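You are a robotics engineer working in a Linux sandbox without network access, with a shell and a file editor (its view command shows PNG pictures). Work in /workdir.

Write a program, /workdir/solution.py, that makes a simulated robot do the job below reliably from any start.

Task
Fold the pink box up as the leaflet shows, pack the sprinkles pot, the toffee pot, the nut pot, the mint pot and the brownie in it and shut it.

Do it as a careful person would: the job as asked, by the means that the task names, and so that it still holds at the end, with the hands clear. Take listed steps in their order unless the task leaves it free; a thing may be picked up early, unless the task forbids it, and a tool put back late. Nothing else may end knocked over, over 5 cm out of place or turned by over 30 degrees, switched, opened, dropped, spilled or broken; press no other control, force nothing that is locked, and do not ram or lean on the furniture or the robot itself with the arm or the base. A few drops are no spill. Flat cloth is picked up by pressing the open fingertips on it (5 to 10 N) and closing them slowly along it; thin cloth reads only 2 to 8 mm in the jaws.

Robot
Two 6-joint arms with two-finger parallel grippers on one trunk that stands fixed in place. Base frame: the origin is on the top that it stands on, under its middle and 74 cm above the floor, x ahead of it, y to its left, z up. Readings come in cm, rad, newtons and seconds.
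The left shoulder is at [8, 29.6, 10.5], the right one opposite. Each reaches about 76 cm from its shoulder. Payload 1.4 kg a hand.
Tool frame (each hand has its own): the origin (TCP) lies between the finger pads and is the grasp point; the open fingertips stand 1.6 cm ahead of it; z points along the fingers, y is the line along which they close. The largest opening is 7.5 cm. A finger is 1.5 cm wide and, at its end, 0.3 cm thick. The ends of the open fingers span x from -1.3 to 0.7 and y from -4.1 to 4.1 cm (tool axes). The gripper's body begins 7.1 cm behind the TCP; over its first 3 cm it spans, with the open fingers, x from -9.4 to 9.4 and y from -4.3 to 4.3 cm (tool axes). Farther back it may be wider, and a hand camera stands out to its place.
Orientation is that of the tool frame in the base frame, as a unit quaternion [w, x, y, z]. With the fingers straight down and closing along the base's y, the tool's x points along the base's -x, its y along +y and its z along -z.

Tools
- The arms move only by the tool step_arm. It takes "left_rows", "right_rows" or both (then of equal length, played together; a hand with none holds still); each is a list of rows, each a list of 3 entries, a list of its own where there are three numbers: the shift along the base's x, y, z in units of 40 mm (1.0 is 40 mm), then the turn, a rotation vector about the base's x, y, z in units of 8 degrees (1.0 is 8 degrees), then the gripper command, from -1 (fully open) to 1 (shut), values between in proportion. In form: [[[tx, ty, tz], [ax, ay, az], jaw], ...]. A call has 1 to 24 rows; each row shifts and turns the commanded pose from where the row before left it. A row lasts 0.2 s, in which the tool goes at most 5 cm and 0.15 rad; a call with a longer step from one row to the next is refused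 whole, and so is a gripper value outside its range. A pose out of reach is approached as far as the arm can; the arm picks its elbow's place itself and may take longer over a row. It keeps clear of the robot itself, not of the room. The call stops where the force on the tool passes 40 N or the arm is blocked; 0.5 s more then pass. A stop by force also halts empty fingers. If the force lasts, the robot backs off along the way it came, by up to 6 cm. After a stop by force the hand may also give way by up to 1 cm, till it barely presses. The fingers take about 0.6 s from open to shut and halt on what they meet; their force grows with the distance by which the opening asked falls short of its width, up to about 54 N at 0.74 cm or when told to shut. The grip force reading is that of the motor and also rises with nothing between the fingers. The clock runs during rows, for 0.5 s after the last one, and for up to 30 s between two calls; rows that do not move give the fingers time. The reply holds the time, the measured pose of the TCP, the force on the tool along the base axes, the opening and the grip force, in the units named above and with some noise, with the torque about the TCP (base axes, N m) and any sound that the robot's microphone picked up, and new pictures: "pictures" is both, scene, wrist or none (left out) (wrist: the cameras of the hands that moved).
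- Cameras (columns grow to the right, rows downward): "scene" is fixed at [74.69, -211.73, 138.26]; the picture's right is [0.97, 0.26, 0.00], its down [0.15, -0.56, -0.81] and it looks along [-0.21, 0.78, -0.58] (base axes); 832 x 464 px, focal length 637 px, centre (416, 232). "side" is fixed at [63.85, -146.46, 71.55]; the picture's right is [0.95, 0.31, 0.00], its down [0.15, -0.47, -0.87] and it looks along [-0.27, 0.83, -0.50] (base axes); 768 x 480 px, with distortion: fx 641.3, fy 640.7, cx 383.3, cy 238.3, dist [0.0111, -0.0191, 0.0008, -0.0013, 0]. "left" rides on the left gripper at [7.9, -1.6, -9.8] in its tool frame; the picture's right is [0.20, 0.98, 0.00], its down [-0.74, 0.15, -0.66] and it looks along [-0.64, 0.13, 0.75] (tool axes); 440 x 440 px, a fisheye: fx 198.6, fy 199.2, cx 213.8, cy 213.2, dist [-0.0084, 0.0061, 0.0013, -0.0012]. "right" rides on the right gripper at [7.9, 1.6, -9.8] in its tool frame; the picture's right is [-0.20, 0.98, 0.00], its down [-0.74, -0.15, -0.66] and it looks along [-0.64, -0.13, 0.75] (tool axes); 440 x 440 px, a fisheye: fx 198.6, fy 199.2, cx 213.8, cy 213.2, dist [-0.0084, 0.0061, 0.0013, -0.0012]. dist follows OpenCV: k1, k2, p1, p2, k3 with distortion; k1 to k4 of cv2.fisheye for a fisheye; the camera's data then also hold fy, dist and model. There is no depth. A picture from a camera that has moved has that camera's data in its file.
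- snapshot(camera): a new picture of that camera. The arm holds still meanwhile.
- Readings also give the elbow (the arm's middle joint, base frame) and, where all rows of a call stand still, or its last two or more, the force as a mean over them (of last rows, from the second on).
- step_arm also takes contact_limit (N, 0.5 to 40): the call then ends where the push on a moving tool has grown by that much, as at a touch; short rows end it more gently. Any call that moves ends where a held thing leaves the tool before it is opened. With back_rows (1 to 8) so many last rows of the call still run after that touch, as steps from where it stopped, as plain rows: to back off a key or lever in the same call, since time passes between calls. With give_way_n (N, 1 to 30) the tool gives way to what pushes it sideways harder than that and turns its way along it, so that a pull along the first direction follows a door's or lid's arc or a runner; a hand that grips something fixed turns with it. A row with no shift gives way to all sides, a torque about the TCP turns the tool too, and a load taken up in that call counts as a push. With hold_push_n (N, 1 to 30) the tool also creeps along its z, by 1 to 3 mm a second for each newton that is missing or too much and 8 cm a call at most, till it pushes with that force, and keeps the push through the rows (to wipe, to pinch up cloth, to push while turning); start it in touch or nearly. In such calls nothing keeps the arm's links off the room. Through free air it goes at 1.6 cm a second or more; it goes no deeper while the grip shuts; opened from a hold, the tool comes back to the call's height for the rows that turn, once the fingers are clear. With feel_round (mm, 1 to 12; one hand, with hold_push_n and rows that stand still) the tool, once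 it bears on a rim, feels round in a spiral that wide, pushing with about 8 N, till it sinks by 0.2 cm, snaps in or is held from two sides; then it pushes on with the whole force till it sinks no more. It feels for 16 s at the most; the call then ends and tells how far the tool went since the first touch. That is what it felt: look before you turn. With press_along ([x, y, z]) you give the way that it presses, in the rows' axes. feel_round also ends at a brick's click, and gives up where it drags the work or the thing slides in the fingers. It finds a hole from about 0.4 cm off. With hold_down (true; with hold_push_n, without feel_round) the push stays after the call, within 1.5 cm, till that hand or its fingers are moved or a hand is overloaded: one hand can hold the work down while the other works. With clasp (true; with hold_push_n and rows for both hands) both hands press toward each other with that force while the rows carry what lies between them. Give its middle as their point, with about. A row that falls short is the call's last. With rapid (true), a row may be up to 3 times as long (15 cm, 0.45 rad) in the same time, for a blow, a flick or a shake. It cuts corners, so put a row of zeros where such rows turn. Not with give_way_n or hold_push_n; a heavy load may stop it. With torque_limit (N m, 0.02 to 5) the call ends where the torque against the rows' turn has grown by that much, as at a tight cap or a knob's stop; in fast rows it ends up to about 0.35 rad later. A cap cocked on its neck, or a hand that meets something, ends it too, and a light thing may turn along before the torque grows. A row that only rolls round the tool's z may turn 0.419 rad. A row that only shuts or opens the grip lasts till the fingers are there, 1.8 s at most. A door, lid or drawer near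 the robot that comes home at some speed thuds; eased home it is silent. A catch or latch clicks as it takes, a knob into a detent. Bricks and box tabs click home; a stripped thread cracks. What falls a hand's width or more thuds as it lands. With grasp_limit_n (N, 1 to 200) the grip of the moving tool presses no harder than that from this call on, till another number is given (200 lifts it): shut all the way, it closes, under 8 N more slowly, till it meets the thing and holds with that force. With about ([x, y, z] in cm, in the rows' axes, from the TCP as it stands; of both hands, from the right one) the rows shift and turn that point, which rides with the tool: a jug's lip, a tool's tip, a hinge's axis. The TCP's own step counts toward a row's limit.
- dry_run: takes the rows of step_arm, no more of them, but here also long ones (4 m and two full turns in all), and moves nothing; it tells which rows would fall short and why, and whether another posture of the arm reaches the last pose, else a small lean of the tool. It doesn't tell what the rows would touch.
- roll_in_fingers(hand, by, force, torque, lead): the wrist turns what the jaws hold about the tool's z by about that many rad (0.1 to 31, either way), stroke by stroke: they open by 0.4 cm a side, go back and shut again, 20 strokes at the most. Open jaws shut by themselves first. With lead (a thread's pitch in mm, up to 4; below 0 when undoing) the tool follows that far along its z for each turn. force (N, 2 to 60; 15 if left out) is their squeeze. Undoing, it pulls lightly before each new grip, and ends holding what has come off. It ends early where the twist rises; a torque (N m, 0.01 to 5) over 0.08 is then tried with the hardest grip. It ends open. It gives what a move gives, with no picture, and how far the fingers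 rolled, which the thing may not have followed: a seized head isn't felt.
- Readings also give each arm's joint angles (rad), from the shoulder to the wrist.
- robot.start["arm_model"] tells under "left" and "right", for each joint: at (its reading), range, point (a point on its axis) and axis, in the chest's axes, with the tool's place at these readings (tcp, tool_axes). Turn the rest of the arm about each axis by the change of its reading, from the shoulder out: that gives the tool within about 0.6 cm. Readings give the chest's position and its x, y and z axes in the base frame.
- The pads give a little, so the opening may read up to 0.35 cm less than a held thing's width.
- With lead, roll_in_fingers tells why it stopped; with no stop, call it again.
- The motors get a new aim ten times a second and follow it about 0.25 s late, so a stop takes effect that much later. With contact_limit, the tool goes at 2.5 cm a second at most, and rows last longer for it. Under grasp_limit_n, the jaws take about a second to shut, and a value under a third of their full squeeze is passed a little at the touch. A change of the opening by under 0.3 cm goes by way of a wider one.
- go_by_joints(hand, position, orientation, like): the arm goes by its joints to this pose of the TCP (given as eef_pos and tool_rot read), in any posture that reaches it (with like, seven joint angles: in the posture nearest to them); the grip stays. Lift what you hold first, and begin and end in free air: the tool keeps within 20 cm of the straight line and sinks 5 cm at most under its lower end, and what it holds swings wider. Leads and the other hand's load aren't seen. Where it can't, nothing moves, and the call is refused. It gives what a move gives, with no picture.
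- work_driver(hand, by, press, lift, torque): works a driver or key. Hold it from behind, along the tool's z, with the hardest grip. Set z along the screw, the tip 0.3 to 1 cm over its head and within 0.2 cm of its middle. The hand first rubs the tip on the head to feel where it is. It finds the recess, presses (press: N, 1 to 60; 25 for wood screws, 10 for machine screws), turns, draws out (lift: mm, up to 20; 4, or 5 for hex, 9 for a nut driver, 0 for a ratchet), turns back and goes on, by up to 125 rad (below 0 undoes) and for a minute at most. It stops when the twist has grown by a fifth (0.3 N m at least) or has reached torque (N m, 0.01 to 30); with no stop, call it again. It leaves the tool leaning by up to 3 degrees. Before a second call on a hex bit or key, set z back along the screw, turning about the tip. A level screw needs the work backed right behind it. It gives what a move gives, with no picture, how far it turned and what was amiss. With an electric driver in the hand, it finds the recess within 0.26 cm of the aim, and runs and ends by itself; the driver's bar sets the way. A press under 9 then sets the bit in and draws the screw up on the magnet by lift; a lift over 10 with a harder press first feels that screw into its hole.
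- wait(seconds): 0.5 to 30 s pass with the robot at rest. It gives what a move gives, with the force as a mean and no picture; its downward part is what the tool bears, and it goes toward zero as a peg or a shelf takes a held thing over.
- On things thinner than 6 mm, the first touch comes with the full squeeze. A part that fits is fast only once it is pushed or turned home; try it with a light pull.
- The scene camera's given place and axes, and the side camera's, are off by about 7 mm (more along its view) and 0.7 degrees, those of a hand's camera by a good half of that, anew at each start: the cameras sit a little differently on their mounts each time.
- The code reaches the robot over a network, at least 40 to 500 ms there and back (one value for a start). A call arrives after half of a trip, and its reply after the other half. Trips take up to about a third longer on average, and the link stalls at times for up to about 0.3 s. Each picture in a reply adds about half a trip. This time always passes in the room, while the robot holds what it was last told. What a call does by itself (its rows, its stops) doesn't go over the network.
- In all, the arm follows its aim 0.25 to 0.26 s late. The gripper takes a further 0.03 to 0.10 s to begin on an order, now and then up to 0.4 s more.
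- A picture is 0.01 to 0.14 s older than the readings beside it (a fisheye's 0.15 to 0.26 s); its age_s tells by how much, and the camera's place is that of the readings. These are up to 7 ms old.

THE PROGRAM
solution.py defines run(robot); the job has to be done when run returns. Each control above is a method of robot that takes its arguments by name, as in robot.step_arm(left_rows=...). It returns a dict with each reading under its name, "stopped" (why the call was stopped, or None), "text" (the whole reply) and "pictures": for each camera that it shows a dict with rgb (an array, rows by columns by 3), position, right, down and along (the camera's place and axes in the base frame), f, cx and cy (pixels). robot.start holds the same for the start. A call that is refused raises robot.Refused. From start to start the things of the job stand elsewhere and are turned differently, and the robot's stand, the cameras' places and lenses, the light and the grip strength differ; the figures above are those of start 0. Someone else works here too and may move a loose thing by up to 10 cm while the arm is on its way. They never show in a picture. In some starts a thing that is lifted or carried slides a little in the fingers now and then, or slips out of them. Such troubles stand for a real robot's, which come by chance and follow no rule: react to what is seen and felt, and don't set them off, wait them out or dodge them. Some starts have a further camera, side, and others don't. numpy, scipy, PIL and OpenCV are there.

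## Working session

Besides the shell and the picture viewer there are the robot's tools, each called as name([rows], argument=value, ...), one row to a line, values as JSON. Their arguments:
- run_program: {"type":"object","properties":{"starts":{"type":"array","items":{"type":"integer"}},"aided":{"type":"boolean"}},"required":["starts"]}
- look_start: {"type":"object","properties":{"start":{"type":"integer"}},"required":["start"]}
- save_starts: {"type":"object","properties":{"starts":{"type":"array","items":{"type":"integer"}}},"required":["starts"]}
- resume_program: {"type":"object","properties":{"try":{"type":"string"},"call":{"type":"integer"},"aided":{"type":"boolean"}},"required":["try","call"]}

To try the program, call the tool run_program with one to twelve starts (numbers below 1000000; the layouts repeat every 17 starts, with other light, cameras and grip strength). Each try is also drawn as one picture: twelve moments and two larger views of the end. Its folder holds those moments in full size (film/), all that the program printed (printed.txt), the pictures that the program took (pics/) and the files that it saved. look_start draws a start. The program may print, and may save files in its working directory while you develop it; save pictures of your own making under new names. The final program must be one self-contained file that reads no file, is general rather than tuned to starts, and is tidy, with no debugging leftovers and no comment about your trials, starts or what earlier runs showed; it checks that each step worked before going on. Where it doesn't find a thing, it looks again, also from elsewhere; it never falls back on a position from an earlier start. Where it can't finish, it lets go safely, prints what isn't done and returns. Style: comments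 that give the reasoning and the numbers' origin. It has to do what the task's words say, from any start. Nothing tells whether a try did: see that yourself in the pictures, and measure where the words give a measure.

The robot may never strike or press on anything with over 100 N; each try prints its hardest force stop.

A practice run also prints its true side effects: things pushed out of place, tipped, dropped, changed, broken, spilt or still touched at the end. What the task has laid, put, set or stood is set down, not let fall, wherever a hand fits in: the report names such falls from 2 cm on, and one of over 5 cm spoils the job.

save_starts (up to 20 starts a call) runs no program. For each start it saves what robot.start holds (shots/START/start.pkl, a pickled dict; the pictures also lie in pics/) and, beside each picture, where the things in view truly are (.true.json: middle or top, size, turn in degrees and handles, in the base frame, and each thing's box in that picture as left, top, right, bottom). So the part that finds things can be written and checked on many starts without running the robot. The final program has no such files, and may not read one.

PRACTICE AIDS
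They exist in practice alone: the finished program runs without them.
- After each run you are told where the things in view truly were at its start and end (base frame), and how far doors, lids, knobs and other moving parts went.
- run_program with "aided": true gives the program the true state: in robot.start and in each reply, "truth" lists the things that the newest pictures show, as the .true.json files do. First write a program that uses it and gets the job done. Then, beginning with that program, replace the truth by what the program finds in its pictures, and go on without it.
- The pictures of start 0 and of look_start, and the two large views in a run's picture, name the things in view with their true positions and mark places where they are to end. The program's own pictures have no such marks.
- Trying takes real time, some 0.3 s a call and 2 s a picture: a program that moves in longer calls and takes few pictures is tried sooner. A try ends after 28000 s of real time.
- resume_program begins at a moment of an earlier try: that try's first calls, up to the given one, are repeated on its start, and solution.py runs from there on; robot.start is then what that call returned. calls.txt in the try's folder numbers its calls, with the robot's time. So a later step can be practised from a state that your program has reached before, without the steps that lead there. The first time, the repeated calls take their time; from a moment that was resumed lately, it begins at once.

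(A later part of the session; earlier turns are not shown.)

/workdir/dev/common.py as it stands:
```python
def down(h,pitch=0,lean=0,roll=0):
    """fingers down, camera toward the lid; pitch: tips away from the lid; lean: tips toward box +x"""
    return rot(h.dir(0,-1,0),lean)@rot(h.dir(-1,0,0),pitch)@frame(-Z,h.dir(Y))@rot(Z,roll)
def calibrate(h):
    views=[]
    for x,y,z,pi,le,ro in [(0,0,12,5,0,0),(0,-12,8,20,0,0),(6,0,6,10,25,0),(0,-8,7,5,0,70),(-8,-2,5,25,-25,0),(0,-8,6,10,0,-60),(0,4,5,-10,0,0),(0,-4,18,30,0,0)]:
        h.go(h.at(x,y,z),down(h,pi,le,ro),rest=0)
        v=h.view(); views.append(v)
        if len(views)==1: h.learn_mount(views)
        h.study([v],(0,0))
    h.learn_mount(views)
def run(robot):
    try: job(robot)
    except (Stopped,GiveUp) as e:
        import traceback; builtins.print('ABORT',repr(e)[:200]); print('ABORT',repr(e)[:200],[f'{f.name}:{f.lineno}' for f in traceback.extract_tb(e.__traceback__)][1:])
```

```bash
cd /workdir && sed -n '/survey/,$p' runs/076_start36/log.txt | grep -vE '^plan|tips|overhead|!!' | sed -e 's/  */ /g; s/ r\[[^]]*\]//; s/ err\[[^]]*\]//' | grep -vE ':1337|:1336' | cut -c1-250; grep -E 'survey|spots|leaflet [0-9]|refind' runs/076_start47/log.txt | head -9 | cut -c1-200
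```

```text
 survey [pot(70.8,-2.8,-12|0.98), pot(61.2,-13.3,-12|0.98), pot(10.9,20.4,-12|0.97), brownie(70.7,4.2,122|0.96), pot(84.0,3.1,-12|0.92)]
 spots 134
 room 0.98 0.98
#35r move_thing:1332 t=82 box[-21.26 -19.16 9.3 ] F[ 0. 3. -1.] o=7.5/7.50 g=0.1 
 refind pot(61.2,-13.3,-12|0.98) [pot(70.3,-16.9,-12|0.93), brownie(69.5,-3.1,42|0.84), pot(51.4,-5.8,-12|0.74)]
 room 0.98 0.98
#37r move_thing:1332 t=86 box[-26.38 -28.11 9.19] F[ 1. 4. -2.] o=7.5/7.50 g=0.0 
 refind pot(70.3,-16.9,-12|0.93) [pot(70.3,-17.2,-12|0.96), pot(70.9,-3.0,-12|0.96)]
 room 0.98 0.98
#43r grip:532 t=96 box[-26.54 -27.98 2.45] F[-0. 4. 1.] o=5.15/0.00 g=0.0 
#45r move_thing:1344 t=102 box[ 2.69 -29.75 7.3 ] F[-1. 3. -0.] o=4.51/0.00 g=13.9 
#46r move_thing:1344 t=103 box[ 2.51 -29.38 5.89] F[ 1. -1. -0.] o=4.51/0.00 g=13.4 
#47r move_thing:1344 t=104 box[ 2.61 -29.45 4.21] F[ 2. -5. 0.] o=4.51/0.00 g=14.1 
#48r move_thing:1344 t=105 box[ 2.67 -29.6 3.27] F[ 2. -6. 0.] o=4.51/0.00 g=14.1 
#49r move_thing:1344 t=106 box[ 2.65 -29.79 2.57] F[ 1. -4. 1.] o=4.51/0.00 g=13.6 
#50r move_thing:1347 t=107 box[ 2.76 -29.89 2.51] F[ 2. -5. 0.] o=5.6/5.60 g=0.0 
#51r move_thing:1347 t=109 box[ 3.05 -30.42 5.63] F[ 1. -1. -2.] o=5.6/5.60 g=0.0 
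 room 0.92 0.92
#52r move_thing:1332 t=113 box[-13.23 -30.69 8.51] F[ 1. -3. 1.] o=7.48/7.50 g=0.1 
 refind pot(70.9,-3.0,-12|0.96) [pot(70.8,-2.8,-12|0.96), pot(70.3,3.7,-12|0.93), pot(83.8,2.9,-12|0.83)]
 room 0.94 0.98
#58r grip:532 t=123 box[-12.65 -31.21 2.56] F[-0. -1. 2.] o=5.3/0.00 g=0.1 
#60r move_thing:1344 t=128 box[ 2.81 -29.74 7.42] F[-1. 0. 0.] o=4.49/0.00 g=14.5 
#61r move_thing:1344 t=129 box[ 2.5 -29.1 5.53] F[ 3. -5. 0.] o=4.49/0.00 g=14.5 
#62r move_thing:1344 t=130 box[ 2.68 -29.76 5.13] F[ 1. -2. 5.] o=4.49/0.00 g=14.1 
#63r move_thing:1344 t=131 box[ 2.73 -29.87 4.65] F[-2. 7. 17.] o=4.49/0.00 g=14.7 
#64r move_thing:1344 t=133 box[ 3.08 -30.65 1.77] F[-0. -2. 6.] o=4.26/0.00 g=9.0 
#65r move_thing:1347 t=134 box[ 2.76 -30. 1.44] F[0. 1. 1.] o=5.64/5.60 g=0.0 
#66r move_thing:1347 t=136 box[ 2.86 -30.14 4.14] F[-2. 3. -1.] o=5.64/5.60 g=0.1 
 room 0.9 0.92
#67r move_thing:1332 t=140 box[ -6.57 -31.44 8.59] F[ 1. -4. 1.] o=7.48/7.50 g=0.0 
 refind pot(70.3,3.7,-12|0.93) [brownie(70.9,4.0,123|0.92), pot(84.1,2.8,-12|0.91), pot(67.7,16.5,-12|0.79), pot(66.1,11.1,-12|0.77)]
FAILED move_thing was stopped: a pot is not where it was
#69 peek BOX[30.5,-24.3,0.2] 56 tilt0
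#70r get_clear:1493 t=143 box[ -6.45 -31.61 8.69] F[-0. -1. 2.] o=7.48/7.50 g=0.1 
#71r get_clear:1495 t=146 box[ -7.5 -31.38 18.49] F[ 1. 4. -1.] o=7.48/7.50 g=0.0 
 survey [pot(10.9,20.4,-12|0.97), brownie(70.7,4.1,122|0.96), pot(84.0,3.0,-12|0.91)]
 survey [pot(10.9,20.4,-12|0.98), brownie(70.8,4.2,123|0.98), pot(84.1,3.0,-12|0.95)]
 survey [pot(10.9,20.4,-12|0.99), brownie(70.8,4.2,122|0.98), pot(84.2,3.1,-12|0.96)]
ABORT GiveUp('not all five things are to be seen') ['job:1746', 'whole_job:1615', 'park:1368', 'survey:1268']
   leaflet 143 37.09999999999997 22.099999999999994 -48.99999999999999
   survey [pot(39.9,14.0,-12|0.97), pot(10.1,5.9,-12|0.96), brownie(72.8,-0.7,162|0.95), pot(80.5,-10.8,-12|0.94), pot(77.6,13.4,-12|0.86)]
   spots 132
   refind pot(10.1,5.9,-12|0.96) [pot(10.0,6.0,-12|0.96), brownie(-4.2,8.2,55|0.72)]
   refind pot(39.9,14.0,-12|0.97) [pot(39.9,14.1,-12|0.96)]
   survey [brownie(72.8,-0.6,162|0.96), pot(9.2,19.1,-12|0.94), pot(80.5,-10.7,-12|0.94), pot(8.3,24.4,-12|0.93), pot(77.7,13.4,-12|0.85)]
   refind brownie(72.8,-0.6,162|0.96) [brownie(73.0,-0.5,161|0.96), pot(80.7,-10.5,-12|0.95), pot(77.6,13.4,-12|0.83)]
   refind pot(80.7,-10.5,-12|0.95) [pot(81.0,-10.7,-12|0.96)]
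   refind brownie(66.8,12.0,170|0.96) [brownie(66.5,11.6,-10|0.95), pot(77.4,13.2,-12|0.89), pot(79.0,7.0,-12|0.87), pot(65.4,-3.1,-12|0.72)]
```

```bash
cd /workdir && grep -B6 -A1 -E '^#(58|596)r' runs/076_start47/log.txt | sed -e 's/  */ /g; s/ r\[[^]]*\]//; s/ err\[[^]]*\]//' | cut -c1-140; grep -h '!! other' runs/076_start*/log.txt | awk '{print $9,$10}' | sort | uniq -c; grep -h 'out of reach' runs/076_start*/log.txt | grep '^#' | sed -E 's/^#[0-9]+([lr]) +([a-z_]+:[0-9]+).*\(row [0-9]+: ([^;]*);.*/\1 \2 \3/' | sort | uniq -c; grep -h -E 'leant|heard' runs/076_start*/log.txt | sed -E 's/^#[0-9]+([lr]) +([a-z_]+:[0-9]+).*g=[0-9.]+/\1 \2/' | sort | uniq -c | cut -c1-170
```

```text
#52r move_thing:1337 t=103 box[19.49 -0.77 4.67] F[-0. 1. 1.] o=6.77/6.80 g=0.0 
#53r move_thing:1337 t=104 box[19.71 -0.86 3.5 ] F[-1. -0. 2.] o=6.77/6.80 g=0.1 
#54r move_thing:1337 t=105 box[19.91 -0.97 2.51] F[-0. 0. 1.] o=6.77/6.80 g=0.1 
#55r grip:532 t=108 box[20.06 -0.95 2.39] F[ 1. -0. 2.] o=4.47/0.00 g=14.2 
#56r move_thing:1344 t=112 box[36.89 29.75 7.24] F[-4. -1. -1.] o=4.47/0.00 g=14.2 
#57r move_thing:1344 t=113 box[36.38 29.56 5.94] F[-0. -0. 0.] o=4.47/0.00 g=14.0 
#58r move_thing:1344 t=114 box[36.57 29.6 5.22] F[-1. 1. 2.] o=4.47/0.00 g=14.7 ['right hand out of reach, approached as far as the arm can:
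FAILED move_thing was stopped: out of reach
--
#591r move_thing:1344 t=1330 box[3.91 5.57 3.61] F[-1. 0. 1.] o=4.42/0.00 g=8.5 
#592r move_thing:1344 t=1331 box[3.9 5.5 2.71] F[-0. -0. 1.] o=4.42/0.00 g=7.8 
#593r move_thing:1347 t=1332 box[3.89 5.47 2.56] F[ 0. -2. 1.] o=5.6/5.60 g=0.0 
#594r move_thing:1347 t=1334 box[4.05 4.88 9.1 ] F[-0. 0. -2.] o=5.6/5.60 g=0.0 
 room 0.74 0.37
 !! other arm 0.5 row 29 of 31 right move_thing:1332
#596r move_thing:1332 t=1344 box[37.82 70.02 10.52] F[-4. -2. -0.] o=7.52/7.50 g=0.0 ['right hand out of reach, approached as far as the arm
 !! other arm 0.5 row 0 of 1 right move_thing:1332
      1 left __init__:1163
      1 left call_helper:1064
      1 left get_clear:1493
      1 left get_clear:1495
      1 left get_clear:1496
      1 left shut:1477
      7 left shut:1480
     13 left shut:1481
      1 left shut:1485
      2 left stand:1168
      1 left whole_job:1620
      1 right carry:1055
      1 right carry:1057
      1 right carry:1058
      1 right fold_ear:1117
      1 right fold_ear:1118
      1 right fold_ears:1554
      8 right fold_edge:1401
      2 right fold_edge:1402
      1 right fold_edge:1403
      7 right fold_side:1027
      2 right fold_side:1028
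      2 right fold_side:1029
      2 right fold_side:1030
      3 right get_clear:1493
      3 right get_clear:1495
     16 right move_thing:1332
      1 right move_thing:1344
      8 right roll_front:1218
     27 right roll_front:1230
      1 right seat_tabs:1242
      3 right seat_tabs:1243
      3 right seat_tabs:1244
      4 right take_stock:1429
      1 r fold_side:1031 the arm can't take that pose from this posture
      9 r move_thing:1332 the arm would meet the other arm
      1 r move_thing:1344 the arm would meet the other arm
      7 r square_side:1150 the arm would meet the robot's body
      1 r fold_edge:1401  ['the right forearm leant on something, up to 5 N']
      1 r fold_side:1027  ['the right forearm leant on something, up to 5 N']
      1 r fold_side:1027  ['the right forearm leant on something, up to 6 N']
      2 r fold_side:1027  ['the right forearm leant on something, up to 9 N']
      1 r fold_side:1027 stopped in row 17 (right hand): the arm was blocked; the commanded pose is now the measured one ['the right forearm leant on something, up to 16 
      9 r roll_front:1230  ['heard: click, click']
      1 r seat_tabs:1242  ['heard: click, click']
      1 r seat_tabs:1243  ['heard: click, click']
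```

```bash
cd /workdir && cat dev/mock.py dev/off.py dev/ed.py; for s in 34 36 37 38 40 41 42 43 44 45 46 47; do echo -n "$s "; grep -h -E '^   leaflet' runs/076_start$s/log.txt | head -1 | awk '{printf "%.1f %.1f %.0f | ",$3,$4,$5}'; grep -h -E 'survey' runs/076_start$s/log.txt | head -1 | sed -E 's/,-?[0-9]+\|[0-9.]+//g; s/survey//'; done
```

```text
import sys,copy; sys.path.insert(0,'dev'); sys.path.insert(0,'.')
import numpy as np, cam
from scipy.spatial.transform import Rotation as Rot
import io,contextlib,solution
class Mock:
    mock=1
    class Refused(Exception): pass
    def __init__(s,n,box=None):
        s.start=cam.start(n); s.start['truth']=list(cam.truth(n).values()); s.r=dict(s.start); s.r['text']=''; s.r['stopped']=None
        if box:
            for t in s.start['truth']:
                if t['name']=='pink box': t['centre']=[box[0],box[1],0.2]; t['yaw']=box[2]
    def step_arm(s,**kw):
        s.r=dict(s.r); s.lim=kw.get('grasp_limit_n',getattr(s,'lim',200))
        for h in ('left','right'):
            for t,a,j in kw.get(h+'_rows') or []:
                assert np.linalg.norm(t)*4<=5 and np.linalg.norm(a)*8<=8.59,(t,a)
                s.r[h+'_eef_pos']=list(np.array(s.r[h+'_eef_pos'])+4*np.array(t))
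                q=s.r[h+'_tool_rot']; q=(Rot.from_rotvec(np.radians(a)*8)*Rot.from_quat([q[1],q[2],q[3],q[0]])).as_quat()
                s.r[h+'_tool_rot']=[q[3],q[0],q[1],q[2]]; s.r[h+'_opening']=max(0.25,round((1-j)*3.75,2)); s.r[h+'_grip_force']=40*(j==1)
                if j==1 and s.lim in (8,12): s.r[h+'_opening']=4.7
        return s.r
    def snapshot(s,**kw): return s.r
    def wait(s,**kw): return s.r
    def go_by_joints(s,**kw): return s.r
def study(s,views,moved=None,**unsure):
    s.expect(**{n:g[0] for n,g in unsure.items()}); return [dict(hit=np.ones(300,bool),plain=np.ones(300,bool),score=300) for v in views]
solution.Hand.study=study; solution.Hand.learn_mount=lambda s,v:None
solution.MOCK=1
THINGS=[solution.Thing('pot' if n.endswith('pot') else n,np.array(t['centre']),t['yaw'],1) for n,t in cam.truth(int(sys.argv[1])).items() if n.endswith(' pot') or n=='brownie']
LEAF={0:(34.5,22.8,-47),4:(26.3,21.4,-39),5:(28.2,24.9,-47),6:(40.1,24.2,-47),9:(42.2,17.2,-37),12:(38,23.5,-45),16:(33.8,21.4,-49),3:(38,23.5,-41)}
def fl(h,views):
    a,b,y=LEAF.get(int(sys.argv[1])%17,(36,22,-45)); h.leaflet=solution.table(a,b),solution.rot(solution.Z,y),21.3
solution.find_leaflet=fl; solution.bare=lambda h,v,p,t:p@solution.table(0,1)<20 or p@solution.table(1,0)<20
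solution.spot=lambda h,views,c,half,most,**k:[t if half>20 or half==9 else copy.copy(t) for t in THINGS if np.abs(t.p[:2]-np.array(c)[:2]).max()<half+2*(half==9)]
solution.pink_places=lambda views,a,box,cm,deg:[(np.array([*T['centre'][:2],0]),solution.rot(solution.Z,T['yaw']))] if not a else [box]
T=cam.truth(int(sys.argv[1]))['pink box']
L0=solution.LOAD
def LOAD(robot,path):
    hands=L0(robot,path); r=robot.r
    for h in hands:
        r[h.name+'_eef_pos']=list(h.M@h.cmd[0]); q=Rot.from_matrix(h.M@h.cmd[1]@h.M).as_quat(); r[h.name+'_tool_rot']=[q[3],*q[:3]]
    for h in hands: h.read(r)
    THINGS[:]=solution.THINGS
    return hands
solution.LOAD=LOAD
C0=solution.carry
def carry(h,*a,**k):
    c,B=h.box(); C0(h,*a,**k); d,D=h.box()
    for t in THINGS:
        if np.abs(B.T@(t.p-c)).max()<9: t.p=d+D@B.T@(t.p-c)
solution.carry=carry; solution.seat_tabs0=solution.seat_tabs
solution.seat_tabs=lambda h:solution.seat_tabs0(h) or True
f=io.StringIO()
try:
    with contextlib.redirect_stdout(f): solution.run(Mock(int(sys.argv[1]),list(map(float,sys.argv[2:])) or None))
finally:
    for l in f.getvalue().split('\n'):
        if '!!' in l or 'ABORT' in l or l.startswith(('plan','   room','FAILED','DONE','===')): print(l)
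print('mock done')
import sys,glob,json,pickle,cv2; sys.path.insert(0,'dev'); sys.path.insert(0,'.')
import numpy as np, cam, solution as S
S.MOCK=1
class R0:
    Refused=Exception
    def __init__(s): s.start=cam.start(9)
def hand(run,tag,k=0):
    n,d,more=pickle.load(open(f'runs/{run}/state_{tag}.pkl','rb')); e=d[k]
    h=S.Hand(R0(),e['name']); h.reply=h.robot.start; v=h.view(False); h.mount=v.mount; h.__dict__.update(e); h.robot.n=0
    return h,[S.Thing(*t) for t in more['things']]
def view(h,path,opening=7.5):
    pic=json.load(open(path[:-4]+'.json')); pic['rgb']=cv2.imread(path)[...,::-1].copy()
    for k in('position','right','down','along'): pic[k]=np.array(pic[k])
    told=S.Camera(h.picture(pic)); R=told.R@h.mount[1].T; h.read_R=R; h.read_p=told.p-R@h.mount[0]; h.opening=opening
    h.reply={'pictures':{h.name:pic}}; return h.view(False)
def sub(path,*pairs):
    s=open(path).read()
    for a,b in pairs:
        assert s.count(a)>=1,(path,a); s=s.replace(a,b)
    open(path,'w').write(s)
34 34.3 22.8 -49 |     [pot(18.9,14.7), pot(71.5,-4.2), pot(46.5,12.6), pot(78.8,-17.4), brownie(68.6,9.1)]
36 40.6 18.6 -39 |     [pot(70.8,-2.8), pot(61.2,-13.3), pot(10.9,20.4), brownie(70.7,4.2), pot(84.0,3.1)]
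37 38.5 23.5 -41 |     [pot(22.0,15.9), pot(73.9,1.8), pot(56.8,16.0), brownie(80.7,-2.6), pot(76.6,13.5)]
38 25.2 20.7 -39 |     [pot(64.6,-5.4), pot(66.6,2.9), pot(65.7,-13.5), brownie(54.6,16.9), pot(10.9,13.2)]
40 40.6 24.2 -47 |     [pot(15.5,17.1), brownie(70.5,-4.8), pot(68.2,16.3), pot(81.4,-1.6), pot(77.0,17.9)]
41 38.5 22.1 -53 |     [pot(69.1,-6.5), pot(67.9,-15.8), pot(8.0,11.3), pot(77.0,-12.3), brownie(77.0,7.8)]
42 36.4 24.2 -47 |     [pot(71.6,-3.4), pot(20.4,16.9), brownie(47.8,13.5), pot(67.7,10.8), pot(79.7,1.7)]
43 42.7 17.2 -37 |     [pot(14.3,15.0), pot(66.4,-15.4), pot(77.7,-17.6), pot(71.5,6.5), brownie(83.5,5.6)]
44 40.6 15.1 -39 |     [pot(12.9,13.1), pot(69.6,-5.5), pot(61.8,7.1), brownie(70.0,14.4)]
45 35.7 24.2 -47 |     [pot(20.4,14.2), pot(74.4,-6.8), pot(62.9,9.5), brownie(71.4,18.2), pot(88.8,-4.1)]
46 38.5 23.5 -45 |     [pot(66.4,-1.2), pot(9.9,14.5), brownie(49.5,17.2), pot(70.7,13.3), pot(67.1,20.2)]
47 37.1 22.1 -49 |     [pot(39.9,14.0), pot(10.1,5.9), brownie(72.8,-0.7), pot(80.5,-10.8), pot(77.6,13.4)]
```

```bash
cd /workdir && wc -l src/*.py dev/*.py | tail -60 && cat b.sh && cat dev/full.py
```

```text
   237 src/10_vision.py
   325 src/20_hand.py
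    49 src/25_find.py
    18 src/26_start.py
    90 src/27_things.py
   379 src/30_fold.py
   124 src/35_pick.py
   116 src/40_lid.py
   137 src/50_job.py
    24 dev/cam.py
   181 dev/card.py
    10 dev/clear.py
    15 dev/common.py
    13 dev/dbg.py
    21 dev/e1.py
     8 dev/e10.py
    20 dev/e2.py
    19 dev/e3.py
     8 dev/e4.py
    10 dev/e5.py
     7 dev/e6.py
     9 dev/e7.py
     8 dev/e8.py
     9 dev/e9.py
     5 dev/ed.py
     7 dev/full.py
   102 dev/hooks.py
    35 dev/kin.py
    21 dev/lay.py
    59 dev/lib0.py
    60 dev/mock.py
    16 dev/mont.py
    15 dev/off.py
    17 dev/rect.py
    31 dev/s_close.py
    17 dev/s_close2.py
    17 dev/s_close3.py
    47 dev/s_far.py
    31 dev/s_front.py
    14 dev/s_hit.py
    35 dev/s_tilt.py
    13 dev/surv.py
    15 dev/t1.py
     5 dev/t10.py
    15 dev/t11.py
    16 dev/t12.py
    12 dev/t13.py
    12 dev/t14.py
    24 dev/t15.py
    16 dev/t16.py
    26 dev/t2.py
    12 dev/t3.py
    44 dev/t4.py
    11 dev/t5.py
    12 dev/t6.py
    12 dev/t7.py
    16 dev/t8.py
     7 dev/t9.py
    42 dev/vis.py
  2823 total
cat src/[0-8]*.py dev/hooks.py dev/common.py $1 > solution.py
python3 - $1 <<'P'
import re,sys
open('solution.py','a').write('\nSTATES='+repr({p:open('runs/'+p,'rb').read().hex() for p in re.findall(r"LOAD\(robot,'([^']+)'",open(sys.argv[1]).read())})+'\n')
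P
def job(robot):
    robot=Counted(robot); h=find_blank(robot)
    p,R=h.aim(); p=p+4*Z
    for d in ((1,0,0),(0,0,1),(0,0,0)): h.go(p+np.array(d)*2,R)
    h.cmd=(h.cmd[0]+[0,1,-1],rot(X,2)@h.cmd[1]); h.go(p,R); h.anchor(); print(h.reply['text'][:200])
    for d in ((1,0,0),(0,0,1),(0,0,0)): h.go(p+np.array(d)*2,R)
    whole_job(h); PEEK(h,'scene')
```

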